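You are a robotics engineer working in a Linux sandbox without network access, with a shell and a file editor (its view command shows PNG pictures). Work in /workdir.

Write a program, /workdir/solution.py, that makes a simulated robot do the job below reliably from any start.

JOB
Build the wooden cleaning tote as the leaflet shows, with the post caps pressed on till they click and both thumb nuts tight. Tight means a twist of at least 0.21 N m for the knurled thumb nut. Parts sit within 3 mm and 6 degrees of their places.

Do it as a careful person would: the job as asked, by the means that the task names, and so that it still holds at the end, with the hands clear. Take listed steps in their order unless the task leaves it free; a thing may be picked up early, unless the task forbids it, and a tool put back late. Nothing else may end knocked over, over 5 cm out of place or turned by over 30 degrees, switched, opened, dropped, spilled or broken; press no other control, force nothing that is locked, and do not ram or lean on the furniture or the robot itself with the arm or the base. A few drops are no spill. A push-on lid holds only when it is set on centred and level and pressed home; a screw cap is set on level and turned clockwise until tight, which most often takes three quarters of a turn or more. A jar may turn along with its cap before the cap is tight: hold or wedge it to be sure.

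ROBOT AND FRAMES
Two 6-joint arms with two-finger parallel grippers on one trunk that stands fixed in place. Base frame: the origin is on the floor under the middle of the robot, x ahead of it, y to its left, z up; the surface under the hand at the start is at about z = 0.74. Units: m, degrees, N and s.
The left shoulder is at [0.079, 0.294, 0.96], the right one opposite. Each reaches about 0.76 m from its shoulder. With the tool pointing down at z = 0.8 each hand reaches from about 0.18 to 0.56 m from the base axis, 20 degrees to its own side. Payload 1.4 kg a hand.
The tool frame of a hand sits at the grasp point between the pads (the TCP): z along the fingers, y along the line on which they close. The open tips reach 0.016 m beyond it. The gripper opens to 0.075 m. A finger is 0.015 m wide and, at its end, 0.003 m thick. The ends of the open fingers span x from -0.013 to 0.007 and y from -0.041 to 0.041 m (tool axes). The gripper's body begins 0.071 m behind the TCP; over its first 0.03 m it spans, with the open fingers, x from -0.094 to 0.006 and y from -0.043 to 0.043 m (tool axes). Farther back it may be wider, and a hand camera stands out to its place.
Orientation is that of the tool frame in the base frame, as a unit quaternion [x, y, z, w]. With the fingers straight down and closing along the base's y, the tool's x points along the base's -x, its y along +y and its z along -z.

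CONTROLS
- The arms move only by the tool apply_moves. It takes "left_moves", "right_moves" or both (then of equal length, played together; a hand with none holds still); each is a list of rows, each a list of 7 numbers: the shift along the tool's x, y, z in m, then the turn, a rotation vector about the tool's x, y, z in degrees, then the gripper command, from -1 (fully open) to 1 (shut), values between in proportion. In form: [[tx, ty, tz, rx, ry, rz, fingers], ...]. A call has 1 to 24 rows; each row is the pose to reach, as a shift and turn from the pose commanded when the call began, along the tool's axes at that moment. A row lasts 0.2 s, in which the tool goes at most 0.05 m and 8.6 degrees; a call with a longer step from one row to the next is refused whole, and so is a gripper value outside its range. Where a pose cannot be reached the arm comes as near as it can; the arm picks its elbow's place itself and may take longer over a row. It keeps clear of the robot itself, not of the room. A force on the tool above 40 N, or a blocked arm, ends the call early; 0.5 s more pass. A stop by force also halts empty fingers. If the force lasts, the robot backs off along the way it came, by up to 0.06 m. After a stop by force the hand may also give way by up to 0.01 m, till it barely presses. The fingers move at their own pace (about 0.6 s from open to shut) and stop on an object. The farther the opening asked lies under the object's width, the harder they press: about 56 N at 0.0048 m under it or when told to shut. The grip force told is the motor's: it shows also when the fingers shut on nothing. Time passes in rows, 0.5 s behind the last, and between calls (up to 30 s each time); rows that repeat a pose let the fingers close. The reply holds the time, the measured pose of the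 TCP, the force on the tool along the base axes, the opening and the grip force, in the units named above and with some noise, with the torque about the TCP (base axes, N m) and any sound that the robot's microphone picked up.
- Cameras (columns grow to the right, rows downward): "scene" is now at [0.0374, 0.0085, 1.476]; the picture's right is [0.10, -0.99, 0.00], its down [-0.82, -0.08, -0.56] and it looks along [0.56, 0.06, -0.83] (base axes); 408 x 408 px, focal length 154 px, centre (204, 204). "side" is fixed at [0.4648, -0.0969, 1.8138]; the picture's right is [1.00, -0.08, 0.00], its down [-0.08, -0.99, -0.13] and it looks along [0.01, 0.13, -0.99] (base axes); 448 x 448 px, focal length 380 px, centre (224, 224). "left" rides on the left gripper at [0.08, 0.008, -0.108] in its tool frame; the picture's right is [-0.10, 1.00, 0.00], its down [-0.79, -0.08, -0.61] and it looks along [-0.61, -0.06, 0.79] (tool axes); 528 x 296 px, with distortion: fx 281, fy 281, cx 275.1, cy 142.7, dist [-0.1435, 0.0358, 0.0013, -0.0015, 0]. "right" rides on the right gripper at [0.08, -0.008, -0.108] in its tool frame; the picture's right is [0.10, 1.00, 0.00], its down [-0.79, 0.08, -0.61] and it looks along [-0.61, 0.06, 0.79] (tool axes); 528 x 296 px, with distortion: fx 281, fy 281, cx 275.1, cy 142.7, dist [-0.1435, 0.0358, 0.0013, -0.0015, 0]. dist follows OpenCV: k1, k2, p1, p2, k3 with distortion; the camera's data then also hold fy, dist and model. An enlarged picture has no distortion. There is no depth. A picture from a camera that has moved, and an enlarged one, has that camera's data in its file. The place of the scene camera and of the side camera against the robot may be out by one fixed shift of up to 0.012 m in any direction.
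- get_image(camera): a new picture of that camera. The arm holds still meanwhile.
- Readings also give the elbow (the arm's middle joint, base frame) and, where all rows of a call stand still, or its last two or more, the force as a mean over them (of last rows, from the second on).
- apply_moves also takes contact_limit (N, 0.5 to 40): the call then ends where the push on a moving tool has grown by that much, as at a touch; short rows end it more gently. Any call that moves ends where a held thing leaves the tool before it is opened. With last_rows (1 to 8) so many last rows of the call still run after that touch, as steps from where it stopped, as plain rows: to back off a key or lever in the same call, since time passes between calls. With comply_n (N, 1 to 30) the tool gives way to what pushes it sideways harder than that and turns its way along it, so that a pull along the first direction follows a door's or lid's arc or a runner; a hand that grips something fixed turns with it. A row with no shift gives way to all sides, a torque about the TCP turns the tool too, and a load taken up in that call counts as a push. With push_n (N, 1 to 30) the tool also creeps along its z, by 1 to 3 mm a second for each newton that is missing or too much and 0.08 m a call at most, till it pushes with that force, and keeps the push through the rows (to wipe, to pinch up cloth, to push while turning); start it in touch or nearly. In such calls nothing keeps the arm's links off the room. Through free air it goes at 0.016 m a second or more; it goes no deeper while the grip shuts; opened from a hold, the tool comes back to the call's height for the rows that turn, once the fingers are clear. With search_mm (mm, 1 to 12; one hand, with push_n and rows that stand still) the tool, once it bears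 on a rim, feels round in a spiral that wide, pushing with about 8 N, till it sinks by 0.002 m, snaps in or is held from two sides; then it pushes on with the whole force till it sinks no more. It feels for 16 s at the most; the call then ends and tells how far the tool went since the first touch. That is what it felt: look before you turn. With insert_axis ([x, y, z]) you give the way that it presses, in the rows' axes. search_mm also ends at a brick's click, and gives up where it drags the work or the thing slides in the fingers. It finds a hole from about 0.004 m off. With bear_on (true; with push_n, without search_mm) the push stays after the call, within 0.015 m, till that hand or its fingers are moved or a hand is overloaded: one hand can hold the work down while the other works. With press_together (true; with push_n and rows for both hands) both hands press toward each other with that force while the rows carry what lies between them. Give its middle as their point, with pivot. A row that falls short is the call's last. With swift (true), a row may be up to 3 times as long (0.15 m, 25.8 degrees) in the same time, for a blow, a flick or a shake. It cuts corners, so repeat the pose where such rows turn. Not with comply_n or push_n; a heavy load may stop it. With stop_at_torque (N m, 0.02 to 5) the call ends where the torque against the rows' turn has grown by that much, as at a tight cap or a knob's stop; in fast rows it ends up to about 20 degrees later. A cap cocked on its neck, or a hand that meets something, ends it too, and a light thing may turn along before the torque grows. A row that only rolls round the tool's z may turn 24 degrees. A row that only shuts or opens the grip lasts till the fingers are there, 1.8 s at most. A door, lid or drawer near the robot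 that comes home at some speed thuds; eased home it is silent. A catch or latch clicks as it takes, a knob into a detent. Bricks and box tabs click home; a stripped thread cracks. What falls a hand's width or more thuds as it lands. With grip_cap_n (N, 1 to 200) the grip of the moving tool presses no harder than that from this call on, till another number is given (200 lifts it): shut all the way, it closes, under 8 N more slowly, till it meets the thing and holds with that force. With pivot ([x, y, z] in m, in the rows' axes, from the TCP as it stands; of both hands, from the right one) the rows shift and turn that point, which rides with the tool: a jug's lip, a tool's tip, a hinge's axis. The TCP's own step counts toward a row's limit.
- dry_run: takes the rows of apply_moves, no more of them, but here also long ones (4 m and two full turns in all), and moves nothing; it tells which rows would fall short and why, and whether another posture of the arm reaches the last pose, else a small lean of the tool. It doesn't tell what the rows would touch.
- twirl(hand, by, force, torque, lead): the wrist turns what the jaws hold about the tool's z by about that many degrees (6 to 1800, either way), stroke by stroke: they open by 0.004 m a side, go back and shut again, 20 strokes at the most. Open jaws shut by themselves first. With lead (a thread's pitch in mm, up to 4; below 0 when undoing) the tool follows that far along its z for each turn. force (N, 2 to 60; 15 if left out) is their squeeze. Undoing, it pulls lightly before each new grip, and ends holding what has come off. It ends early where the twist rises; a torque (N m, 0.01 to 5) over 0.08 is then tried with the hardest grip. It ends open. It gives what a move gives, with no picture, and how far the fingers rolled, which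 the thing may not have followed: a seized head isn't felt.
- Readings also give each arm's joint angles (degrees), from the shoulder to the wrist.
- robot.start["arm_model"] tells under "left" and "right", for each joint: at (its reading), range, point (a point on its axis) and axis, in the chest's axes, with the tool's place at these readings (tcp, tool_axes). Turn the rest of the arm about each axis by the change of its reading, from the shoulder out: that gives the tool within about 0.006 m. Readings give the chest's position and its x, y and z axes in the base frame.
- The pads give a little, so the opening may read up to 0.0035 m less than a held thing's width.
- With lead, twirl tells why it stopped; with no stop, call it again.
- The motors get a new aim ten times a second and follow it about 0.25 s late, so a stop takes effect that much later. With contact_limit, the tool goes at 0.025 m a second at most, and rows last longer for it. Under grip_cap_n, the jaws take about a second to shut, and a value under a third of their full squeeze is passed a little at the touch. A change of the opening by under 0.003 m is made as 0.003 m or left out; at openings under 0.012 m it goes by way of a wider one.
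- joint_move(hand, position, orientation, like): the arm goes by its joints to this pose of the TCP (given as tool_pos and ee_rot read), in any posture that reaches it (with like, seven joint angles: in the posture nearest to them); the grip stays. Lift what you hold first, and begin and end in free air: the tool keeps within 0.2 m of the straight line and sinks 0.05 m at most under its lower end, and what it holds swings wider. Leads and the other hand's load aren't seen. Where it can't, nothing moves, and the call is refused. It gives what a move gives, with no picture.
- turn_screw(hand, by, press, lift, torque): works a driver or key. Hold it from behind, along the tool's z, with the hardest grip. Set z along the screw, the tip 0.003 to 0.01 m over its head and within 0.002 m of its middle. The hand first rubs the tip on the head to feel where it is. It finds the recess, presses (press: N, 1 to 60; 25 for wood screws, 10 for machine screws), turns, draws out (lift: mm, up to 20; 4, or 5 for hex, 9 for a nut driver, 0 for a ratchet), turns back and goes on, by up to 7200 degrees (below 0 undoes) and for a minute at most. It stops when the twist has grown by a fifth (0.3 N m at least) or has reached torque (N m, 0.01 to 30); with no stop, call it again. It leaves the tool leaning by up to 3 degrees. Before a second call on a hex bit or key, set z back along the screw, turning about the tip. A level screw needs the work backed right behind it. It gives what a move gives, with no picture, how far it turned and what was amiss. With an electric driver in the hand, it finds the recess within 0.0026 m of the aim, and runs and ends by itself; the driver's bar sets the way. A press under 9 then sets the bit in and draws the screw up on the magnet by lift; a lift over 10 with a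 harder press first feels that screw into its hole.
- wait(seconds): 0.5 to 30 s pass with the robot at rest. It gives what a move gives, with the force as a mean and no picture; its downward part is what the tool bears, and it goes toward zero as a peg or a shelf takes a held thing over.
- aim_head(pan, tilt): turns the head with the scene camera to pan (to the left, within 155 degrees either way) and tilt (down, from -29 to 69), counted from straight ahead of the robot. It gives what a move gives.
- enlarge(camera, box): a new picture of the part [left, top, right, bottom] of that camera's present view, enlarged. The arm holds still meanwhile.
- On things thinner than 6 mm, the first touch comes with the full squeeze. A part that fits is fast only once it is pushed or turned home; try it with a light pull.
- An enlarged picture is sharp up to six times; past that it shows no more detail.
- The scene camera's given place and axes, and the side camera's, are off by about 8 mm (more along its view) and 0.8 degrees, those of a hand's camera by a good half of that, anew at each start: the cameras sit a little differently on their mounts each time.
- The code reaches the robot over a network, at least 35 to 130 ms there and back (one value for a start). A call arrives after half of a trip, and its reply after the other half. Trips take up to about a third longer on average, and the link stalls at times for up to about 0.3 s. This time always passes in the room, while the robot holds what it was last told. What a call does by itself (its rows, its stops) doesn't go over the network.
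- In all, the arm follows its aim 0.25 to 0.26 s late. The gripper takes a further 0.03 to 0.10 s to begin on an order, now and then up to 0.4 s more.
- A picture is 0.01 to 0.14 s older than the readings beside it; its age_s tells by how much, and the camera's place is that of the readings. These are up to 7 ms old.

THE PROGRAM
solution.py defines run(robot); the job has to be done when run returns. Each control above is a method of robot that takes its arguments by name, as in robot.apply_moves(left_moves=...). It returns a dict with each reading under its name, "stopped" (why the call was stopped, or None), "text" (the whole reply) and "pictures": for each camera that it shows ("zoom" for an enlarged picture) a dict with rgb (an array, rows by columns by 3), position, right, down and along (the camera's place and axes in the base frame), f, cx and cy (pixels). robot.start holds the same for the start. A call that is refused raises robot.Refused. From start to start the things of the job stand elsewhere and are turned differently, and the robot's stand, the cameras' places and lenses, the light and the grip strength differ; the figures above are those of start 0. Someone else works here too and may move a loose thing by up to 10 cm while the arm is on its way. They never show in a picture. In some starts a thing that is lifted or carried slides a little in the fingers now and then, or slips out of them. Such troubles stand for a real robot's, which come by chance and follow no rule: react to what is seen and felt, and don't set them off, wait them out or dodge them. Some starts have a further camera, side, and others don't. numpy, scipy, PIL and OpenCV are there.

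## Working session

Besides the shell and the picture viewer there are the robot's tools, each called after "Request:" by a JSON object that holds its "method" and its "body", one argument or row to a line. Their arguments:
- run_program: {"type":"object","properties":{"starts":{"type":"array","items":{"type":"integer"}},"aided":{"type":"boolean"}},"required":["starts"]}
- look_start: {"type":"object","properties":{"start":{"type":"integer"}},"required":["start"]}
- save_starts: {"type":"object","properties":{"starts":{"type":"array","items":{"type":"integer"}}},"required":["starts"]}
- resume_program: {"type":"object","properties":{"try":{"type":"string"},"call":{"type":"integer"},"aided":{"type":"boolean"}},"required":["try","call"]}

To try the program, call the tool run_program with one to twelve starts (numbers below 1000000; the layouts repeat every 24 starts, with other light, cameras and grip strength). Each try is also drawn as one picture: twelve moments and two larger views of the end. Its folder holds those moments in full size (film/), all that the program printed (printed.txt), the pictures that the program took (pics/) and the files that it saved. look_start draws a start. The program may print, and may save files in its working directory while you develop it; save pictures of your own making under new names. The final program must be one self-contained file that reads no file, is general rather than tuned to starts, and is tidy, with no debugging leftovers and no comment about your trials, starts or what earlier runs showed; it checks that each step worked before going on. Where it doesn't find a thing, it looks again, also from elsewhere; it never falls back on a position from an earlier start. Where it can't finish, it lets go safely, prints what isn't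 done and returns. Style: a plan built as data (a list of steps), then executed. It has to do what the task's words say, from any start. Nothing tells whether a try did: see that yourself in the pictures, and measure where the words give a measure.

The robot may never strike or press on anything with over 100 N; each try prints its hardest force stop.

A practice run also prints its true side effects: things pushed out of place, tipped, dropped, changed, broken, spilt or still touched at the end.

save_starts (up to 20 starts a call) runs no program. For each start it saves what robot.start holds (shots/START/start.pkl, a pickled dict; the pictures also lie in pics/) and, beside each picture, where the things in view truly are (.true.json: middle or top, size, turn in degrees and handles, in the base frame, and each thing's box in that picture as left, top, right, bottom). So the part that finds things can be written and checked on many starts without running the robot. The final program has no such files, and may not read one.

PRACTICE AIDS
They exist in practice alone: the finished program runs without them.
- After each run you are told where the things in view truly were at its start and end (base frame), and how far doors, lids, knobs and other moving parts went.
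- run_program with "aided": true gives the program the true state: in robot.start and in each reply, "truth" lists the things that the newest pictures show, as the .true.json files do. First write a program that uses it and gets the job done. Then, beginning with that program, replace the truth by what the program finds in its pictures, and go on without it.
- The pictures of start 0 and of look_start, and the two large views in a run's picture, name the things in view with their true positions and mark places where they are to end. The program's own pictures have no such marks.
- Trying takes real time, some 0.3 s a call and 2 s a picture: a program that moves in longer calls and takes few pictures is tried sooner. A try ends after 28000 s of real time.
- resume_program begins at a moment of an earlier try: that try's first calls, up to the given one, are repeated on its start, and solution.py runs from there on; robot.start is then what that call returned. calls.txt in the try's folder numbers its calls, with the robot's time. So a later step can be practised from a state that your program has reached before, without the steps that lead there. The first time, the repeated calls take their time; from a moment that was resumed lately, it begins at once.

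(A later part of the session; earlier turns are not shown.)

```bash
cd /workdir && wc -l src/* && cat build.sh && cat src/00_head* src/50_arm*
```

```text
  112 src/00_head.py
   63 src/10_kin.py
  223 src/20_shapes.py
  216 src/30_vision.py
  117 src/35_filter.py
  213 src/38_world.py
  113 src/40_space.py
  166 src/50_arm.py
  288 src/60_choose.py
  306 src/70_job.py
  152 src/75_insert.py
   53 src/80_plan.py
 2022 total
#!/bin/bash
# usage: build.sh [extra dev files...]
cd /workdir; cat src/*.py "$@" > solution.py; python3 -m py_compile solution.py && echo built $(wc -l < solution.py)
"""Builds the wooden cleaning tote with a two-armed robot.

The cameras feed one Kalman filter that holds the arms' joint errors, the
cameras' mounts and the pose of every part; it is corrected by fitting edge
models to the pictures.  The job is a list of steps (PLAN) that run() executes.
Units are metres and radians unless a name says otherwise.
"""
import itertools
from collections import namedtuple

import cv2
import numpy as np
from scipy.spatial import ConvexHull
from scipy.spatial.transform import Rotation

MM = 1e-3
DEG = np.pi / 180
TABLE_Z = 0.74
UP = np.array([0.0, 0.0, 1.0])


class Trouble(Exception):
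    """An attempt did not work out; the step may be tried again."""


# ---------------------------------------------------------------- geometry

def pose(p=(0, 0, 0), rot=None):
    T = np.eye(4)
    T[:3, 3] = p
    if rot is not None:
        T[:3, :3] = rot
    return T


def shift(x=0.0, y=0.0, z=0.0):
    """A translation; arrays give a stack of them."""
    p = np.stack(np.broadcast_arrays(x, y, z), -1)
    T = np.tile(np.eye(4), p.shape[:-1] + (1, 1))
    T[..., :3, 3] = p
    return T


def turn(axis, angle):
    """A rotation about the x, y or z axis; an array gives a stack of them."""
    i, j = {"x": (1, 2), "y": (2, 0), "z": (0, 1)}[axis]
    T = np.tile(np.eye(4), np.shape(angle) + (1, 1))
    T[..., i, i] = T[..., j, j] = np.cos(angle)
    T[..., j, i] = np.sin(angle)
    T[..., i, j] = -np.sin(angle)
    return T


def inverse(T):
    out = np.zeros_like(T)
    out[..., :3, :3] = np.swapaxes(T[..., :3, :3], -1, -2)
    out[..., :3, 3] = -(out[..., :3, :3] @ T[..., :3, 3:])[..., 0]
    out[..., 3, 3] = 1
    return out


def apply(T, points):
    return points @ np.swapaxes(T[..., :3, :3], -1, -2) + (T[:3, 3] if T.ndim == 2 else T[..., None, :3, 3])


def from_twist(v):
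    """The pose for a shift and a rotation vector."""
    return pose(v[:3], Rotation.from_rotvec(v[3:]).as_matrix())


def to_twist(T):
    return np.r_[T[:3, 3], Rotation.from_matrix(T[:3, :3]).as_rotvec()]


def between(A, B, share):
    return A @ from_twist(to_twist(inverse(A) @ B) * share)


def raised(T, height):
    return shift(z=height) @ T


def adjoint(T):
    """Carries a small twist from the axes of T into those of its parent."""
    A = np.zeros((6, 6))
    A[:3, :3] = A[3:, 3:] = T[:3, :3]
    A[:3, 3:] = np.cross(T[:3, 3], T[:3, :3].T).T
    return A


def heading(T):
    return np.arctan2(T[..., 1, 0], T[..., 0, 0])


def planar(T):
    """The place and the heading of a pose, without its height and its tilt."""
    return shift(T[0, 3], T[1, 3]) @ turn("z", heading(T))


def wrap(angle, period=2 * np.pi):
    return (angle + period / 2) % period - period / 2


def norm(v):
    return np.linalg.norm(v, axis=-1)


def spread(mm, deg):
    """The covariance of a pose from its deviations along and about x, y and z."""
    return np.diag(np.r_[np.broadcast_to(mm, 3) * MM, np.broadcast_to(deg, 3) * DEG] ** 2)


# --------------------------------------------------------------------- arm

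FULL_GAP = 0.075
PARKED = np.array([85, -3, 108, 75, 0, 0]) * DEG
FAST, STEADY, GENTLE = 0.15, 0.06, 0.025


class Arm:
    """Moves one arm and takes its pictures.  Poses are true ones unless they are called read or commanded."""

    def __init__(self, robot, world, side):
        self.robot, self.world, self.side = robot, world, side
        self.reply = robot.start
        self.command = self.read()
        self.opening = self.gap()
        self.parked = self.snapped = False
        self.tool = Tool(world.belief, side, backward(side, self.command))
        self.mount = inverse(self.command) @ camera_pose(robot.start["pictures"][side])
        self.camera = Camera(world.belief, self.tool, self.mount, spread((3, 3, 5.5), 0.3))

    def read(self):
        turned = Rotation.from_quat(self.reply[self.side + "_ee_rot"]).as_matrix()
        return pose(self.reply[self.side + "_tool_pos"], turned)

    def gap(self):
        return self.reply[self.side + "_finger_gap"]

    def load(self):
        return next(iter(self.world.children(self.tool)), None)

    def holds(self, width):
        return self.opening == 0 and abs(self.gap() - width) < min(4 * MM, 0.6 * width)

    def space(self, gap=None, but=()):
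        return Space(self.world, self.tool, self.gap() if gap is None else gap, self.load(), but)

    def aim(self, T):
        """What is read when the tool truly is at T."""
        q = backward(self.side, T)
        if not np.isfinite(q).all():
            raise Trouble("a place is out of reach")
        return forward(self.side, self.tool.as_read(q))

    def note(self, reply):
        self.reply, self.parked = reply, False
        self.snapped |= any(line.startswith("heard") and ("snap" in line or "click" in line)
                            for line in reply["text"].splitlines())
        q = backward(self.side, self.read())
        if np.isfinite(q).all():
            self.tool.moved(q)

    def send(self, commands, torque=None):
        """Plays a row for each commanded pose, and more rows where a step is too long for one.

        With a torque, the rows end where the twist has grown by that much; the result tells whether they did.
        """
        fingers = float(np.clip(1 - 2 * self.opening / FULL_GAP, -1, 1))
        options, poses = {"stop_at_torque": torque} if torque else {}, []
        for A, B in zip([self.command, *commands], commands):
            step = to_twist(inverse(A) @ B)
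            count = 1 + int(max(norm(step[:3]) / 0.04, norm(step[3:]) / (7.6 * DEG)))
            poses += [between(A, B, (k + 1) / count) for k in range(count)]
        for first in range(0, len(poses), 24):
            batch = poses[first:first + 24]
            twists = [to_twist(inverse(self.command) @ T) for T in batch]
            rows = [[*map(float, v[:3]), *map(float, v[3:] / DEG), fingers] for v in twists]
            self.note(self.robot.apply_moves(**{self.side + "_moves": rows}, **options))
            stop = self.reply["stopped"]
            self.command = self.read() if stop else batch[-1]
            if stop and torque and "torque" in stop:
                return True
            if stop:
                raise Trouble("the arm was " + stop)
        return False

    def follow(self, commands, speed):
        """Leads the command through some poses, at a speed in m/s, starting and ending gently."""
        commands = [self.command, *commands]
        legs = [to_twist(inverse(A) @ B) for A, B in zip(commands, commands[1:])]
        marks = np.cumsum([0] + [max(norm(v[:3]), 0.25 * norm(v[3:]), 1e-9) for v in legs])
        count = int(np.ceil(marks[-1] / (0.2 * speed))) + 2 * (marks[-1] > 0.02)
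        pace = np.minimum(np.minimum(np.arange(count) + 1, count - np.arange(count)), 3)
        places = np.interp(np.cumsum(pace) / pace.sum() * marks[-1], marks, np.arange(len(marks)))
        self.send([between(commands[k], commands[k + 1], t - k) for t in places for k in [min(int(t), len(legs) - 1)]])

    def swing(self, q):
        """Goes round all that is known to a posture."""
        route = self.space(max(self.gap(), self.opening)).route(self.tool.true(self.tool.q), q)
        postures = [a + (b - a) * t for a, b in zip(route, route[1:]) for t in np.linspace(0, 1, 11)[1:]]
        self.command = self.read()
        self.follow([forward(self.side, self.tool.as_read(q)) for q in postures], FAST)

    def travel(self, T):
        self.swing(self.tool.true(backward(self.side, self.aim(T))))

    def park(self):
        if not self.parked:
            self.swing(PARKED * (SIDES[self.side], 1, 1, 1, 1, 1))
            self.parked = True

    def glide(self, T, speed=STEADY):
        """Goes straight to T, by as much as the tool is away from it."""
        start = self.tool.world()
        self.command = self.read()
        self.follow([self.aim(between(start, T, share)) for share in (0.25, 0.5, 0.75, 1)], speed)

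    def rise(self, height, speed=STEADY):
        """Goes straight up, as far as the arm reaches and no nearer to anything overhead."""
        poses = raised(self.tool.world(), np.linspace(0, height, 12))
        room = self.space().room(backward(self.side, poses))[0]
        blocked = (room < -0.5) | ((room < 4 * MM) & (room < np.maximum.accumulate(room) - 4 * MM))
        self.glide(poses[max(0, blocked.argmax() - 1) if blocked.any() else -1], speed)

    def miss(self, T, points):
        """How far points that ride with the tool are from where they would be with the tool at T."""
        return apply(self.tool.world(), points) - apply(T, points)

    def settle(self, T, points, across, height, tries=6):
        """Works against sag and friction until the points are within the given distances of their places."""
        for _ in range(tries):
            miss = self.miss(T, points)
            if norm(miss[:, :2]).max() < across and np.abs(miss[:, 2]).max() < height:
                return True
            self.send([self.command @ from_twist(0.75 * to_twist(inverse(self.read()) @ self.aim(T)))])
        return False

    def grip(self, opening):
        self.opening = opening
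        self.send([self.command])

    def snap(self, box=None):
        if box is None:
            data = self.robot.get_image(camera=self.side)["pictures"][self.side]
        else:
            data = self.robot.enlarge(camera=self.side, box=[int(v) for v in box])["pictures"]["zoom"]
        self.tool.moved(backward(self.side, camera_pose(data) @ inverse(self.mount)))
        return Picture(data, self.camera)

    def look(self, around=None, radius=0.0):
        """A picture with the hand masked out, enlarged around a point if one is given."""
        box = None
        if around is not None:
            lens = self.robot.start["pictures"][self.side]
            point = apply(inverse(self.camera.world()), around)
            size = np.array(lens["rgb"].shape[1::-1])
            half = size * np.clip(lens["f"] * radius / point[2] / size[1], 0.1, 0.5)
            middle = np.clip(point[:2] / point[2] * lens["f"] + (lens["cx"], lens["cy"]), half, size - half)
            box = np.r_[middle - half, middle + half]
        picture = self.snap(box)
        tips = np.vstack([FINGER_BACK[:3], FINGER_FRONT[:4]])
        roots = np.vstack([FINGER_BACK[2:], FINGER_FRONT[3:], FINGER_ROOT, [(7, 0, -13)]])
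        body = np.array([(x, y, z) for x, z in ((-60, -25), (-40, -100)) for y in (-100, 100)])
        for points in finger_points(tips, self.gap()) + finger_points(roots, self.gap()) + [body]:
            picture.cover(apply(inverse(self.camera.T), points * MM))
        return picture

    def find_fingers(self):
        """Learns where the camera sits on the hand."""
        for opening, box in ((0.008, (140, 80, 410, 230)), (0.037, (140, 80, 410, 230)), (FULL_GAP, None)):
            self.grip(opening)
            picture = self.snap(box)
            match = Fit(picture, fingers_shape(self.gap()), *self.world.belief.relative(self.tool, self.camera)[:2]).best()
            if match and match.score > 0.6:
                self.world.belief.update(self.tool, self.camera, match)
```

```bash
cd /workdir && cat tmp/e4.py && grep -n "NUT\|REPLY" runs/013_start5/out.txt | cut -c1-260 | head -80
```

```text
def tq(arm):
    F = np.array(arm.reply[arm.side + '_ft_force']); M = np.array(arm.reply[arm.side + '_torque']); R = arm.read()[:3, :3]
    return 'Mz %.2f tau6 %.2f F %s lag %.1f' % (M[2], (M + np.cross(R[:, 0] * .044, F))[2], F, to_twist(inverse(arm.read()) @ arm.command)[5] / DEG)
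def nut_finish(s):
    arm, job, w = s.arm, s.job, s.world
    h = s.height(); log('NUT touch', h * 1e3, len(s.stroke), where(arm))
    r = arm.send([s.command(h - 6 * MM, T) for T in s.stroke], 0.35); log('NUT first', r, s.height() * 1e3, tq(arm), where(arm))
    h = s.height()
    for up in (0, 3, 6):
        arm.send([s.command(h + up * MM, s.stroke[-1])] * 2); log('NUT pull', up, s.height() * 1e3, tq(arm))
    arm.send([s.command(h - MM, s.stroke[-1])] * 2)
    grasp = inverse(s.part.T); s.hand_over(); part = s.part; part.T = raised(part.T, h); DEV['ins'] = None
    pads = shift(*(inverse(hold(0, (0, 9), -3)) @ np.eye(4))[:3, 3])
    def goal(h, T): return w.base.world() @ s.seat.T @ raised(T, h) @ s.turn @ hold(0, (0, 9), -3)
    for k in range(22):
        arm.grip(0.046)
        arm.send([s.sag @ arm.aim(goal(h + MM, T)) for T in s.stroke[::-1]])
        pic = arm.look(part.world()[:3, 3], .05); w.base.loosen(resting_spread(w.base.T, 1, 1)); part.loosen(spread((0, 0, .7), 0))
        w.track(pic, w.base); seen = w.observe(pic, part); h = part.T[2, 3] - s.seat.T[2, 3]
        log('NUT stroke', k, seen, 'h %.1f' % (h * 1e3), 'yaw %.1f' % (heading(w.base.world()) / DEG), w.base.world()[:2, 3] * 1e3)
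        if not seen: break
        arm.settle(goal(h, s.stroke[0]), PAD, MM, 1.5 * MM, 3); sag = arm.command @ inverse(arm.aim(goal(h, s.stroke[0])))
        arm.grip(0)
        if not arm.holds(.028): break
        r = arm.send([sag @ arm.aim(goal(h - MM, T)) for T in s.stroke[1:]], 0.35); log('NUT turned', r, tq(arm), (arm.miss(goal(h, s.stroke[-1]), PAD) * 1e3).ravel(), where(arm))
        if r:
            for j in range(10):
                arm.send([arm.command @ turn('z', 3 * DEG)] * 2); pic = arm.look(part.world()[:3, 3], .05); w.base.loosen(resting_spread(w.base.T, 1, 1)); w.track(pic, w.base)
                log('NUT more', tq(arm), 'yaw %.1f' % (heading(w.base.world()) / DEG), [t['yaw'] for t in DEV['truth'] if 'base' in t['name']], 'q6 %.1f' % (arm.tool.q[5] / DEG))
            arm.command = arm.read(); break
    job.let_go(arm, .046); job.world.track(arm.look(), job.world.base); job.check_seat(arm, s.part)
NutInsertion.finish = nut_finish
DEV['keep'] = True
DEV['plan'] = PLAN[:5] + PLAN[-5:-3]
ATTEMPTS = 5
173:[ 150  232] NUT touch 8.512230809552879 9 l p[408. 143. 945.] q[ -17.   21.   88.   73.    3. -106.]
175:[ 151  235] NUT first False 8.614137947784318 Mz 0.05 tau6 0.22 F [ 6.7 -0.6  1.7] lag 1.2 l p[409. 142. 946.] q[-18.  30.  74.  77.   3. -47.]
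177:[ 152  236] NUT pull 0 8.386736027203302 Mz 0.07 tau6 -0.01 F [-1.6  1.3 -1.6] lag 1.2
179:[ 153  237] NUT pull 3 8.506371291946536 Mz 0.05 tau6 -0.03 F [-3.1  0.4 -4.2] lag 0.9
181:[ 154  238] NUT pull 6 8.65631264110922 Mz 0.10 tau6 -0.02 F [-3.   1.5 -4.8] lag 1.0
186:[ 158  242] NUT stroke 0 True h 9.2 yaw -89.9 [352.1 142.5]
189:[ 163  248] NUT turned False Mz 0.06 tau6 -0.05 F [-3.3  0.9  0. ] lag 0.7 [0.2 0.  1.1] l p[408. 142. 949.] q[-18.  32.  71.  79.   3. -48.]
193:[ 166  251] NUT stroke 1 True h 8.9 yaw -90.1 [352.1 142.1]
196:[ 169  256] NUT turned False Mz 0.05 tau6 -0.08 F [-3.8  1.3  0. ] lag 1.1 [-1.1  0.9  0.5] l p[407. 142. 948.] q[-19.  31.  73.  78.   3. -48.]
200:[ 172  259] NUT stroke 2 True h 8.8 yaw -90.1 [352. 142.]
203:[ 175  264] NUT turned False Mz 0.10 tau6 -0.22 F [-10.9   2.4   0.7] lag 0.9 [-0.4  1.6  1.2] l p[407. 143. 949.] q[-19.  31.  72.  79.   3. -47.]
207:[ 178  268] NUT stroke 3 True h 8.7 yaw -90.0 [352.3 141.8]
210:[ 180  271] NUT turned False Mz 0.04 tau6 -0.16 F [-4.7  2.5 -1.2] lag 0.8 [-1.6  0.4  1.6] l p[406. 142. 949.] q[-19.  31.  72.  79.   3. -47.]
214:[ 183  275] NUT stroke 4 True h 8.3 yaw -90.1 [352.1 141.9]
217:[ 187  280] NUT turned False Mz 0.06 tau6 -0.19 F [-8.9  1.6  0.3] lag 0.6 [-0.1  1.1  0.5] l p[408. 143. 947.] q[-18.  31.  72.  79.   3. -47.]
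221:[ 190  283] NUT stroke 5 True h 8.1 yaw -90.2 [352.3 142. ]
224:[ 193  288] NUT turned False Mz 0.08 tau6 0.06 F [0.9 1.1 0.4] lag 0.8 [-0.4  0.3  1.4] l p[408. 142. 948.] q[-19.  31.  72.  79.   2. -48.]
228:[ 196  292] NUT stroke 6 True h 7.9 yaw -90.1 [352.5 141.8]
231:[ 200  298] NUT turned False Mz 0.04 tau6 0.02 F [-1.6 -0.3 -0.5] lag 1.0 [-0.2 -0.1  0.4] l p[408. 142. 947.] q[-19.  31.  72.  78.   3. -48.]
235:[ 203  301] NUT stroke 7 True h 7.7 yaw -90.0 [352.4 141.6]
238:[ 208  307] NUT turned False Mz 0.08 tau6 0.32 F [ 5.8 -3.   2.4] lag 1.2 [1.1 0.7 0.2] l p[409. 142. 947.] q[-19.  31.  73.  78.   3. -48.]
242:[ 211  310] NUT stroke 8 True h 7.5 yaw -90.2 [352.7 141.8]
245:[ 213  314] NUT turned False Mz 0.11 tau6 -0.08 F [-5.4  2.1  0.7] lag 0.6 [-0.9 -0.1  0.9] l p[408. 141. 947.] q[-19.  31.  72.  78.   3. -47.]
249:[ 216  318] NUT stroke 9 True h 7.4 yaw -89.9 [353.1 142.1]
252:[ 219  322] NUT turned False Mz 0.07 tau6 -0.24 F [-9.4  2.9 -0.1] lag 0.7 [-1.4 -1.1  0.9] l p[408. 141. 947.] q[-19.  31.  72.  78.   3. -47.]
256:[ 222  326] NUT stroke 10 True h 7.1 yaw -90.0 [353.  141.5]
259:[ 226  331] NUT turned False Mz 0.10 tau6 -0.19 F [-7.8  3.1 -0.5] lag 0.6 [-0.2 -0.2  0.8] l p[408. 141. 947.] q[-19.  31.  73.  78.   2. -48.]
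263:[ 229  335] NUT stroke 11 True h 7.0 yaw -90.2 [353.2 141.5]
266:[ 232  339] NUT turned False Mz 0.12 tau6 -0.10 F [-4.8  3.  -0.4] lag 0.6 [-0.6  0.4  1. ] l p[408. 142. 947.] q[-19.  31.  73.  78.   3. -47.]
270:[ 235  342] NUT stroke 12 True h 6.7 yaw -89.8 [353.5 141.3]
273:[ 240  349] NUT turned False Mz 0.10 tau6 -0.21 F [-9.7  2.6 -0.5] lag 0.7 [-0.1  0.4 -0.3] l p[409. 142. 945.] q[-19.  32.  72.  78.   3. -48.]
277:[ 243  352] NUT stroke 13 True h 6.6 yaw -90.0 [353.9 141.7]
280:[ 247  357] NUT turned False Mz 0.02 tau6 -0.14 F [-4.5  1.6  0. ] lag 0.3 [-0.9 -0.9 -0.6] l p[409. 141. 945.] q[-19.  32.  71.  79.   3. -47.]
284:[ 250  361] NUT stroke 14 True h 6.3 yaw -90.0 [353.8 141.6]
287:[ 255  367] NUT turned False Mz 0.06 tau6 -0.14 F [-5.1  2.4 -0.4] lag 0.5 [-0.2 -0.1 -2.1] l p[409. 141. 943.] q[-19.  32.  72.  78.   3. -47.]
291:[ 258  370] NUT stroke 15 True h 6.1 yaw -90.1 [354.3 141.7]
294:[ 263  376] NUT turned False Mz 0.13 tau6 -0.01 F [-5.1  0.8 -0.8] lag 0.9 [ 0.1  1.2 -0.1] l p[410. 143. 945.] q[-18.  32.  72.  78.   3. -47.]
298:[ 266  380] NUT stroke 16 True h 5.8 yaw -90.1 [354.6 141.4]
301:[ 271  386] NUT turned False Mz 0.09 tau6 0.08 F [-0.1  0.3  0.4] lag 0.8 [-1.4 -0.7 -0.5] l p[409. 141. 944.] q[-19.  32.  72.  78.   3. -47.]
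305:[ 274  389] NUT stroke 17 True h 5.7 yaw -90.1 [354.8 141.7]
308:[ 279  396] NUT turned False Mz 0.04 tau6 -0.06 F [-4.1  0.3  0.9] lag 0.9 [-1.1 -0.6  1. ] l p[409. 141. 945.] q[-18.  32.  72.  78.   3. -47.]
312:[ 282  399] NUT stroke 18 True h 5.4 yaw -90.1 [354.7 141.5]
315:[ 285  403] NUT turned False Mz 0.05 tau6 -0.14 F [-4.4  2.4  0.3] lag 0.6 [ 0.5  1.2 -0.3] l p[411. 142. 944.] q[-18.  32.  72.  78.   3. -47.]
319:[ 288  407] NUT stroke 19 True h 5.1 yaw -89.9 [354.9 141.2]
322:[ 293  413] NUT turned False Mz 0.13 tau6 0.00 F [-3.7  1.2 -0.3] lag 0.7 [-0.6  0.4  0.2] l p[410. 141. 944.] q[-19.  32.  72.  78.   2. -48.]
326:[ 296  416] NUT stroke 20 True h 5.1 yaw -90.1 [355.  141.7]
329:[ 299  420] NUT turned False Mz 0.07 tau6 0.12 F [ 0.2 -1.2  0.1] lag 1.0 [-0.9 -0.6  0.7] l p[409. 141. 945.] q[-18.  31.  73.  78.   3. -47.]
333:[ 302  424] NUT stroke 21 True h 4.7 yaw -90.2 [355.1 141.3]
336:[ 306  430] NUT turned False Mz 0.08 tau6 0.00 F [-2.4  0.7 -0.2] lag 1.0 [ 1.2  0.7 -0.2] l p[412. 142. 943.] q[-19.  32.  72.  78.   2. -48.]
423:[ 358  497] REPLY apply_moves stopped in row 13 (left hand): the held thing left the tool; the commanded pose is now the measured one ['stopped in row 13 (left hand): the held thing left the tool; the commanded pose is now the measured one']
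```

```bash
cd /workdir && cat src/70_job* src/75_insert* src/80_plan*
```

```text
# ------------------------------------------------------------------ skills

PAD = np.array([[0, 0, 8 * MM]])
HOVER = 0.045
LOOK_AROUND = [(x, y) for y in (0.09, 0.27, 0.45) for x in (0.25, 0.48)]


class Job:
    """The skills that the steps of the plan call for."""

    def __init__(self, robot):
        self.robot, self.world = robot, World()
        self.arms = [Arm(robot, self.world, side) for side in SIDES]
        self.planner = Planner(self.world, self.arms)
        self.rack_home = None

    def use(self, arm):
        """Parks every arm but one."""
        for other in self.arms:
            if other is not arm:
                other.park()

    def holder(self):
        return next((arm for arm in self.arms if arm.load()), None)

    # -- looking

    def survey(self):
        """Checks what is known and looks for what is not, with the head's camera."""
        world, lens = self.world, self.robot.start["pictures"]["scene"]
        self.use(None)
        if world.head is None:
            self.robot.aim_head(pan=0, tilt=61)
        boxes = [np.add((u, v, u, v), (-0.235, -0.235, 0.235, 0.235)) * lens["f"] + lens["cx"]
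                 for v in (-0.17, 0.15) for u in (-0.6, -0.2, 0.2, 0.6)]
        data = stitch([self.robot.enlarge(camera="scene", box=[round(v) for v in box])["pictures"]["zoom"]
                       for box in boxes])
        world.head = world.head or Camera(world.belief, world.floor, camera_pose(data), spread((6, 6, 9), 0.6))
        picture = Picture(data, world.head)
        if world.table_edges is None:
            world.map_table(picture)
        for thing in world.children(world.table):
            world.track(picture, thing)
        world.find_lost(picture)
        for panel in world.children(world.rack) if world.rack.known() else ():
            world.observe(picture, panel)
        if not world.base.known():
            raise Trouble("the base is not to be seen")

    def calibrate(self):
        """Each hand's camera looks at its fingers, and at the base from postures that differ widely."""
        base = self.world.base
        for arm in self.arms:
            self.use(arm)
            views, costs = self.planner.views(arm, base.world()[:3, 3] + 0.04 * UP)
            postures, apart = backward(arm.side, views), np.full(len(views), 1.5)
            for k in range(5):
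                best = np.argmax(apart - 0.3 * costs)
                apart = np.minimum(apart, norm(postures - postures[best]))
                arm.travel(views[best])
                if k == 0:
                    arm.find_fingers()
                if not self.world.track(arm.look(), base) and not base.known():
                    raise Trouble("the base is not where it was")

    def look_around(self):
        """Searches the table with the hands' cameras while anything is missing."""
        for arm, (x, y) in itertools.product(sorted(self.arms, key=lambda arm: arm.parked), LOOK_AROUND):
            if not self.world.missing():
                return
            views, costs = self.planner.views(arm, np.array([x, y * SIDES[arm.side], TABLE_Z]))
            if len(views):
                self.use(arm)
                arm.travel(views[np.argmin(costs + RANDOM.random(len(costs)))])
                lost = self.world.missing()
                self.world.find_lost(arm.look())
                for thing in lost:
                    if thing.known() and not any(self.world.track(arm.look(), thing)
                                                 for _ in self.side_views(arm, thing) if thing.known()):
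                        thing.parent = None

    def inspect(self, arm, thing):
        """Makes sure of a thing under the hand, and of its neighbours."""
        world, place = self.world, thing.world()[:3, 3]
        picture = arm.look()
        root = thing if thing.parent is world.table else thing.parent
        near = [t for t in world.children(world.table) if t.kind != "leaflet" and t is not root
                and norm(t.world()[:3, 3] - place) < 0.1 + t.shape.ball()[1]]
        if False in [world.track(picture, t) for t in [root] + near]:
            raise Trouble("something has been moved")
        if thing.kind in HANDLING and not world.observe(arm.look(place, thing.shape.ball()[1] + 0.02), thing):
            raise Trouble(f"the {thing.kind} cannot be made out")

    def check_load(self, arm, picture=None):
        """Measures how the part sits in the fingers."""
        part = arm.load()
        if not arm.holds(HANDLING[part.kind].width):
            raise Trouble(f"the {part.kind} is not in the fingers")
        picture = picture or arm.look(part.world()[:3, 3], part.shape.ball()[1] + 0.01)
        axes = adjoint(inverse(part.T))
        creep, *slides = [axes @ spread((mm, mm / 20, mm), (deg / 10, deg, deg / 10)) @ axes.T
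                          for mm, deg in ((0.3, 0.3), (3, 4), (7, 12))]
        part.loosen(creep)
        if self.world.observe(picture, part, slacks=slides) is False:
            raise Trouble(f"the {part.kind} cannot be made out in the fingers")

    def side_views(self, arm, part):
        """Takes the hand's camera to places that see a part from its side, the nearest first."""
        views, costs = self.planner.views(arm, part.world()[:3, 3])
        eyes = apply(inverse(part.world()), (views @ arm.mount)[:, :3, 3])
        costs += norm(backward(arm.side, views) - arm.tool.q) - 8 * np.minimum(np.abs(eyes[:, 1]) / norm(eyes), 0.55)
        for _ in range(min(3, len(views))):
            best = costs.argmin()
            costs += 3 * (norm(eyes - eyes[best]) < 0.15)
            arm.travel(views[best])
            yield

    def check_seat(self, arm, part):
        """Makes sure that a part sits in its seat; if not, it counts as loose or as lost."""
        world, found = self.world, False
        slacks = [spread((1, 1, HANDLING[part.kind].release / MM / 2), 2)]
        for _ in itertools.chain([] if part.kind == "panel" else [None], self.side_views(arm, part)):
            picture = arm.look(part.world()[:3, 3], part.shape.ball()[1] + 0.05)
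            if world.observe(picture, world.base, True) and world.observe(picture, part, slacks=slacks):
                found = True
                if part.T[2, 3] - part.seat[2, 3] < 2.5 * MM:
                    return
        part.attach(world.table if found else None, inverse(world.table.world()) @ part.world(), spread(1.5, 2))
        raise Trouble(f"the {part.kind} is not in its seat")

    # -- taking and setting down

    def seize(self, arm, thing, grasp, opening):
        """Goes to a thing, looks at it and shuts the fingers on it."""
        self.use(arm)
        arm.opening = opening
        planned = thing.world() @ grasp
        arm.travel(raised(planned, HOVER))
        self.inspect(arm, thing)
        T = thing.world() @ grasp
        if norm(T[:3, 3] - planned[:3, 3]) > 0.012 or norm(to_twist(inverse(T) @ planned)[3:]) > 10 * DEG:
            raise Trouble(f"the {thing.kind} stands otherwise than was thought")
        arm.settle(raised(T, HOVER - 5 * MM), PAD, 2.5 * MM, 6 * MM)
        arm.glide(raised(T, 1.5 * MM), GENTLE)
        if not arm.settle(T, PAD, 1.2 * MM, 1.2 * MM, 5) and norm(arm.miss(T, PAD)).max() > 5 * MM:
            raise Trouble(f"the fingers do not get to the {thing.kind}")
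        arm.grip(0)

    def take(self, carry):
        arm, part, way = carry.arm, carry.thing, HANDLING[carry.thing.kind]
        self.seize(arm, part, carry.grasp, way.opening)
        off = to_twist(inverse(arm.tool.world()) @ part.world() @ carry.grasp) * (1, 0, 1, 0, 1, 0)
        axes = adjoint(carry.hold)
        part.attach(arm.tool, from_twist(off) @ inverse(carry.hold), axes @ spread((1.5, 0.3, 1.5), (0.7, 2, 0.7)) @ axes.T)
        arm.rise(max(way.lift, way.entry) + 5 * MM)
        self.check_load(arm)

    def let_go(self, arm, opening):
        arm.grip(opening)
        arm.rise(HOVER + 5 * MM)

    def put_down(self, arm, spot):
        """Stands the held part on a free spot of the table."""
        part = arm.load()
        way = HANDLING[part.kind]
        arm.travel(raised(spot, way.lift) @ inverse(part.T))
        self.check_load(arm)
        T, foot = spot @ inverse(part.T), apply(part.T, part.shape.bounds()[0][None] * UP)
        arm.glide(raised(T, 8 * MM))
        arm.settle(raised(T, 6 * MM), np.vstack([PAD, foot]), 2 * MM, 3 * MM, 3)
        arm.follow([raised(arm.command, -arm.miss(T, foot)[0, 2] - 4 * MM)], GENTLE)
        self.world.set_down(part, part.world(), KINDS[part.kind].rests[0], 2, 3)
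        self.let_go(arm, way.opening)
        if not self.world.track(arm.look(spot[:3, 3], part.shape.ball()[1] + 0.025), part):
            raise Trouble(f"the {part.kind} did not stay where it was set down")

    def empty_hand(self, seat=None):
        arm = self.holder()
        if arm:
            self.use(arm)
            self.put_down(arm, self.planner.ferry(arm.load(), seat, arm)[1])

    def move_aside(self, part, seat=None):
        carry, spot = self.planner.ferry(part, seat)
        self.take(carry)
        self.put_down(carry.arm, spot)

    def haul(self, fixture, haul, opening, handle=None):
        """Clears the way for the base or the rack and moves it."""
        arm = haul.arm
        self.planner.reserved.append(outline(fixture.shape, haul.path))
        try:
            self.empty_hand()
            for part in haul.blockers:
                self.move_aside(part)
        finally:
            self.planner.reserved.pop()
        self.seize(arm, handle or fixture, inverse(handle.T) @ haul.grasp if handle else haul.grasp, opening)
        self.drag(arm, fixture, haul.path[1:])
        self.let_go(arm, opening)
        self.world.set_down(fixture, fixture.world(), fixture.rest, 3, 2)
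        if not self.world.track(arm.look(), fixture):
            fixture.parent = None
            raise Trouble(f"the {fixture.kind} is not where it was set down")

    def drag(self, arm, fixture, path):
        """Leads a gripped fixture through some poses; it may turn in the fingers, so it is watched on the way."""
        world, start = self.world, arm.tool.world()
        attitude, sag = inverse(planar(start)) @ start, arm.command @ inverse(arm.aim(start))
        lift = 7 * MM if fixture is world.base else 0
        for goal in path:
            for _ in range(4):
                grasp = inverse(planar(fixture.world())) @ planar(arm.tool.world())
                T = planar(goal) @ grasp @ attitude
                if np.isinf(arm.space().reach(T)):
                    raise Trouble(f"the {fixture.kind} has to be gripped anew")
                arm.follow([raised(sag @ arm.aim(T), lift)], STEADY)
                world.set_down(fixture, planar(arm.tool.world()) @ inverse(grasp), fixture.rest, 4, 3)
                fixture.loosen(spread(1.5, 1))
                if world.track(arm.look(), fixture) is False:
                    raise Trouble(f"the {fixture.kind} does not come along")
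                if norm(outline(fixture.shape, fixture.world()) - outline(fixture.shape, goal)).max() < 0.016:
                    break
            else:
                raise Trouble(f"the {fixture.kind} sticks")
        arm.follow([sag @ arm.aim(planar(arm.tool.world()) @ attitude)], GENTLE)

    def draw_rack_near(self):
        if not self.world.rack.known():
            raise Trouble("the rack is not to be seen")
        if self.rack_home is None:
            self.rack_home = self.world.rack.world()
            self.planner.reserved = [footprint(self.world.rack)]
        haul, handle = self.planner.rack_haul()
        if haul:
            self.haul(self.world.rack, haul, HANDLING["panel"].opening, handle)

    def put_rack_back(self):
        def astray():
            off = inverse(self.rack_home) @ self.world.rack.world()
            return norm(off[:2, 3]) > 0.036 or abs(wrap(heading(off), np.pi)) > 15 * DEG

        if astray():
            self.haul(self.world.rack, self.planner.rack_return(self.rack_home), RAIL_OPENING)
        if astray():
            raise Trouble("the rack is not back in its place")

    def bring_base(self, seats):
        haul = self.planner.base_haul(seats)
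        if haul:
            self.haul(self.world.base, haul, PILLAR_OPENING)

    # -- putting in

    def fetch(self, seat):
        """Takes a part for a seat, by way of a free spot if no arm can bring one straight there."""
        def choice():
            parts = sorted(self.planner.loose(seat.kind, seat.colour), key=lambda t: norm(t.world()[:3, 3] - place))
            if not parts:
                raise Trouble(f"no {seat.name} is to be seen")
            stuck = norm(parts[0].world()[:2, 3] - place[:2]) < 0.01
            return self.planner.carry(seat, parts[:1] if stuck else parts), parts[0]

        place = (self.world.base.world() @ seat.T)[:3, 3]
        carry, nearest = choice()
        if seat.kind != "panel" and carry.cost > 3.5:
            self.move_aside(nearest, seat)
            carry = choice()[0]
        if np.isinf(carry.cost):
            raise Trouble(f"no {seat.kind} can be brought to its place")
        self.take(carry)

    def install(self, seat):
        arm = self.holder()
        if arm and np.isinf(self.planner.placings(arm, seat, inverse(arm.load().T)[None])[0][0]):
            self.empty_hand(seat)
        if not self.holder():
            self.fetch(seat)
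        INSERTIONS.get(seat.kind, Insertion)(self, self.holder(), seat).run()

    # -- after trouble

    def back_off(self):
        """Lifts the hands clear; a part that is well in the fingers stays there."""
        for arm in self.arms:
            if not arm.parked:
                part, arm.command = arm.load(), arm.read()
                if part and not arm.holds(HANDLING[part.kind].width):
                    part.parent = None
                if arm.opening == 0 and not arm.load():
                    arm.grip(arm.gap() + 0.016)
                arm.rise(max(0.04, TABLE_Z + 0.19 - arm.tool.world()[2, 3]))

    def recover(self):
        """Backs off and finds again whatever has gone missing."""
        self.back_off()
        if self.world.missing():
            self.survey()
            self.look_around()

    def give_up(self):
        self.back_off()
        self.empty_hand()
        self.use(None)


class Insertion:
    """Puts the part that an arm holds into its seat."""

    def __init__(self, job, arm, seat):
        self.job, self.world, self.arm, self.seat = job, job.world, arm, seat
        self.part, self.way = arm.load(), HANDLING[seat.kind]
        self.turn = job.planner.placings(arm, seat, inverse(self.part.T)[None], self.part)[1][0]
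        low, high = self.part.shape.bounds()
        self.feet = np.array([(x * (high[0] - high[1]), 0, low[2]) for x in (-1, 1)])
        self.sag = np.eye(4)

    def goal(self, height, offset=np.eye(4)):
        """The tool's pose with the part at a height over its seat."""
        return self.world.base.world() @ self.seat.T @ raised(offset, height) @ self.turn @ inverse(self.part.T)

    def command(self, height, offset=np.eye(4)):
        return self.sag @ self.arm.aim(self.goal(height, offset))

    def points(self):
        return apply(self.part.T, self.feet)

    def height(self):
        return self.arm.miss(self.goal(0), self.points())[:, 2].mean()

    def sight(self):
        """Measures the part against the base in one enlarged picture."""
        world, arm = self.world, self.arm
        picture = arm.look(apply(self.part.world(), self.feet).mean(0), self.part.shape.ball()[1] + 0.03)
        self.job.check_load(arm, picture)
        world.base.loosen(resting_spread(world.base.T, 0.3, 0.1))
        if not world.track(picture, world.base):
            raise Trouble("the base cannot be made out")

    def approach(self):
        arm, height = self.arm, self.way.entry + 0.025
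        self.job.use(arm)
        space = arm.space()
        offsets = min(self.seat.ways_in, key=lambda way: space.effort(np.array([self.goal(height, T) for T in way])).sum())
        arm.travel(self.goal(height, offsets[0]))
        self.world.base.loosen(resting_spread(self.world.base.T, 0.7, 0.5))
        if not self.world.track(arm.look(), self.world.base):
            raise Trouble("the base is not where it was")
        self.sight()
        for offset in [*offsets, np.eye(4)]:
            height = max(height - 0.009, self.way.entry + 7 * MM)
            arm.glide(self.goal(height, offset), GENTLE)
            arm.settle(self.goal(height, offset), self.points(), 1.2 * MM, 3 * MM, 4)

    def line_up(self):
        """Holds the part just over its opening, and notes how far the command has to lead for that."""
        self.sight()
        self.arm.settle(self.goal(self.way.entry + 3 * MM), self.points(), 0.6 * MM, 1.5 * MM)
        self.sag = self.arm.command @ inverse(self.arm.aim(self.goal(self.height())))

    def wiggle(self, radius):
        """Offsets that lead round a circle and twist to and fro."""
        angles = np.linspace(0, 2 * np.pi, 12, endpoint=False)
        twist = min(radius / self.part.shape.bounds()[1][0], 3 * DEG)
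        return [*(shift(radius * np.cos(angles), radius * np.sin(angles)) @ turn("z", twist * np.sin(2 * angles)))]

    def lower(self, floor, stalls):
        """Lowers the part to a height under a light push, wiggling it wherever it sticks."""
        aimed, stalled = self.height(), 0
        while self.height() > floor + 1.5 * MM and stalled <= stalls:
            before = self.height()
            guided = not stalled and before < self.way.entry - 4 * MM
            target = min(before - 8 * MM, max(before - 0.017, floor - 5 * MM) if guided else np.inf)
            offsets = self.wiggle((0.4 + 0.8 * stalled) * MM) if stalled else []
            self.arm.send([self.command(h) for h in np.linspace(aimed, target, 4)[1:]]
                          + [self.command(target, offset) for offset in offsets + [np.eye(4)]])
            aimed, stalled = target, 0 if self.height() < before - 3.5 * MM else stalled + 1
            if offsets:
                self.world.base.loosen(resting_spread(self.world.base.T, 0.8, 0.5))
        return self.height() <= floor + 1.5 * MM

    def lowest(self):
        """How far down the hand takes the part."""
        return 0

    def put_in(self):
        """One attempt from just over the opening; True if the part can be let go."""
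        if self.lower(self.way.entry - 7 * MM, 3):
            self.lower(self.lowest(), 2)
        return self.height() < self.way.release + 3 * MM

    def ease_off(self):
        self.arm.follow([self.command(self.height() - MM)], GENTLE)

    def hand_over(self):
        """From now on the part belongs to the base."""
        self.part.seat = self.seat.T
        self.part.attach(self.world.base, self.seat.T @ self.turn, spread((0.6, 0.6, 4), (0.7, 0.7, 2)))

    def run(self):
        self.approach()
        for _ in range(2):
            self.line_up()
            if self.put_in():
                return self.finish()
            self.arm.follow([self.command(self.way.entry + 9 * MM)], GENTLE)
        raise Trouble(f"the {self.seat.kind} does not go in")

    def finish(self):
        self.ease_off()
        self.hand_over()
        self.job.let_go(self.arm, self.way.width + 0.016)
        self.job.check_seat(self.arm, self.part)


class PanelInsertion(Insertion):
    """Where the hand has no room to go along, a panel slides the rest of the way by itself."""

    def lowest(self):
        heights = np.arange(self.way.release, -MM, -2 * MM)
        space = Space(self.world, self.arm.tool, self.way.width + 0.016, but=[self.part])
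        room = space.room(backward(self.arm.side, np.array([self.goal(h) for h in heights])))[0]
        return max(heights[room < 8 * MM], default=5 * MM)


class CapInsertion(Insertion):
    """A cap is pressed, harder step by step, till it is heard to snap home."""

    def put_in(self):
        arm = self.arm
        arm.snapped = False
        self.lower(1.5 * MM, 1)
        for _ in range(12):
            if arm.snapped or arm.reply[arm.side + "_ft_force"][2] > 22 or self.height() < -4 * MM:
                break
            arm.send([raised(arm.command, -3 * MM)] * 2)
        return arm.snapped


class NutInsertion(Insertion):
    """A nut is started on its stud and run down by strokes of the wrist, till the twist rises."""

    def __init__(self, job, arm, seat):
        super().__init__(job, arm, seat)
        self.turn = np.eye(4)
        angles = -np.arange(48) * 7.5 * DEG
        easy = arm.space().reach(self.goal(0, turn("z", angles)), (0, self.way.entry + 0.025)) < 1.2
        spans = [np.roll(easy, -k).argmin() for k in range(len(angles))]
        self.turn, self.stroke = turn("z", angles[np.argmax(spans)]), turn("z", angles[:max(spans)])

    def put_in(self):
        self.lower(self.way.entry - 3 * MM, 0)
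        return True


INSERTIONS = {"panel": PanelInsertion, "cap": CapInsertion, "nut": NutInsertion}


# -------------------------------------------------------------------- plan

def place(x, y, z, yaw=0):
    return shift(x * MM, y * MM, z * MM) @ turn("z", yaw * DEG)


BETWEEN_PILLARS = [[place(0, y, 0, yaw), place(0, 0, 0, yaw)] for y in (-45, 45) for yaw in (-25, 25)]
BESIDE_STUDS = [[place(0, y, 0)] for y in (-45, 45)]
POSTS = [Seat(f"corner post {k + 1}", "post", None, place(x, y, 50)) for k, (x, y) in enumerate(CORNERS)]
DIVIDER = Seat("yellow divider", "panel", "yellow", place(0, 0, 52, 90), BETWEEN_PILLARS)
SIDE_PANELS = [Seat(f"white side panel {k + 1}", "panel", "white", place(x / 2, y, 52), [[place(x / 8, 0, 0)]])
               for k, (x, y) in enumerate(CORNERS)]
END_PANELS = [Seat(f"blue end panel {k + 1}", "panel", "blue", place(x, 0, 52, 90)) for k, x in enumerate((110, -110))]
CAPS = [Seat(f"post cap {k + 1}", "cap", None, place(x, y, 101)) for k, (x, y) in enumerate(CORNERS)]
BAR = Seat("handle bar", "bar", None, place(0, 0, 172, 90), BESIDE_STUDS)
NUTS = [Seat(f"thumb nut {k + 1}", "nut", None, place(x, y, 186.5)) for k, (x, y) in enumerate(MIDDLES)]
SEATS = [*POSTS, DIVIDER, *SIDE_PANELS, *END_PANELS, *CAPS, BAR, *NUTS]

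Step = namedtuple("Step", "name skill arguments")
PLAN = [
    Step("survey the table", Job.survey, ()),
    Step("calibrate the arms", Job.calibrate, ()),
    Step("look for hidden parts", Job.look_around, ()),
    Step("draw the rack within reach", Job.draw_rack_near, ()),
    Step("set the base within reach", Job.bring_base, (SEATS,)),
    *[Step("put in the " + seat.name, Job.install, (seat,)) for seat in SEATS],
    Step("put the rack back", Job.put_rack_back, ()),
    Step("take the hands clear", Job.use, (None,)),
]
ATTEMPTS = 8


def attempt(job, step, attempts):
    """Tries a step until it has worked, recovering from each trouble."""
    for count in range(attempts):
        try:
            if count:
                job.recover()
            step.skill(job, *step.arguments)
            return True
        except (Trouble, job.robot.Refused) as trouble:
            print(f"{step.name}: {trouble}")
    return False


def run(robot, plan=PLAN):
    job = Job(robot)
    for index, step in enumerate(plan):
        if not attempt(job, step, ATTEMPTS):
            attempt(job, Step("let go", Job.give_up, ()), 2)
            print("Not done:", "; ".join(step.name for step in plan[index:]))
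            return
    print("The tote is built.")
```

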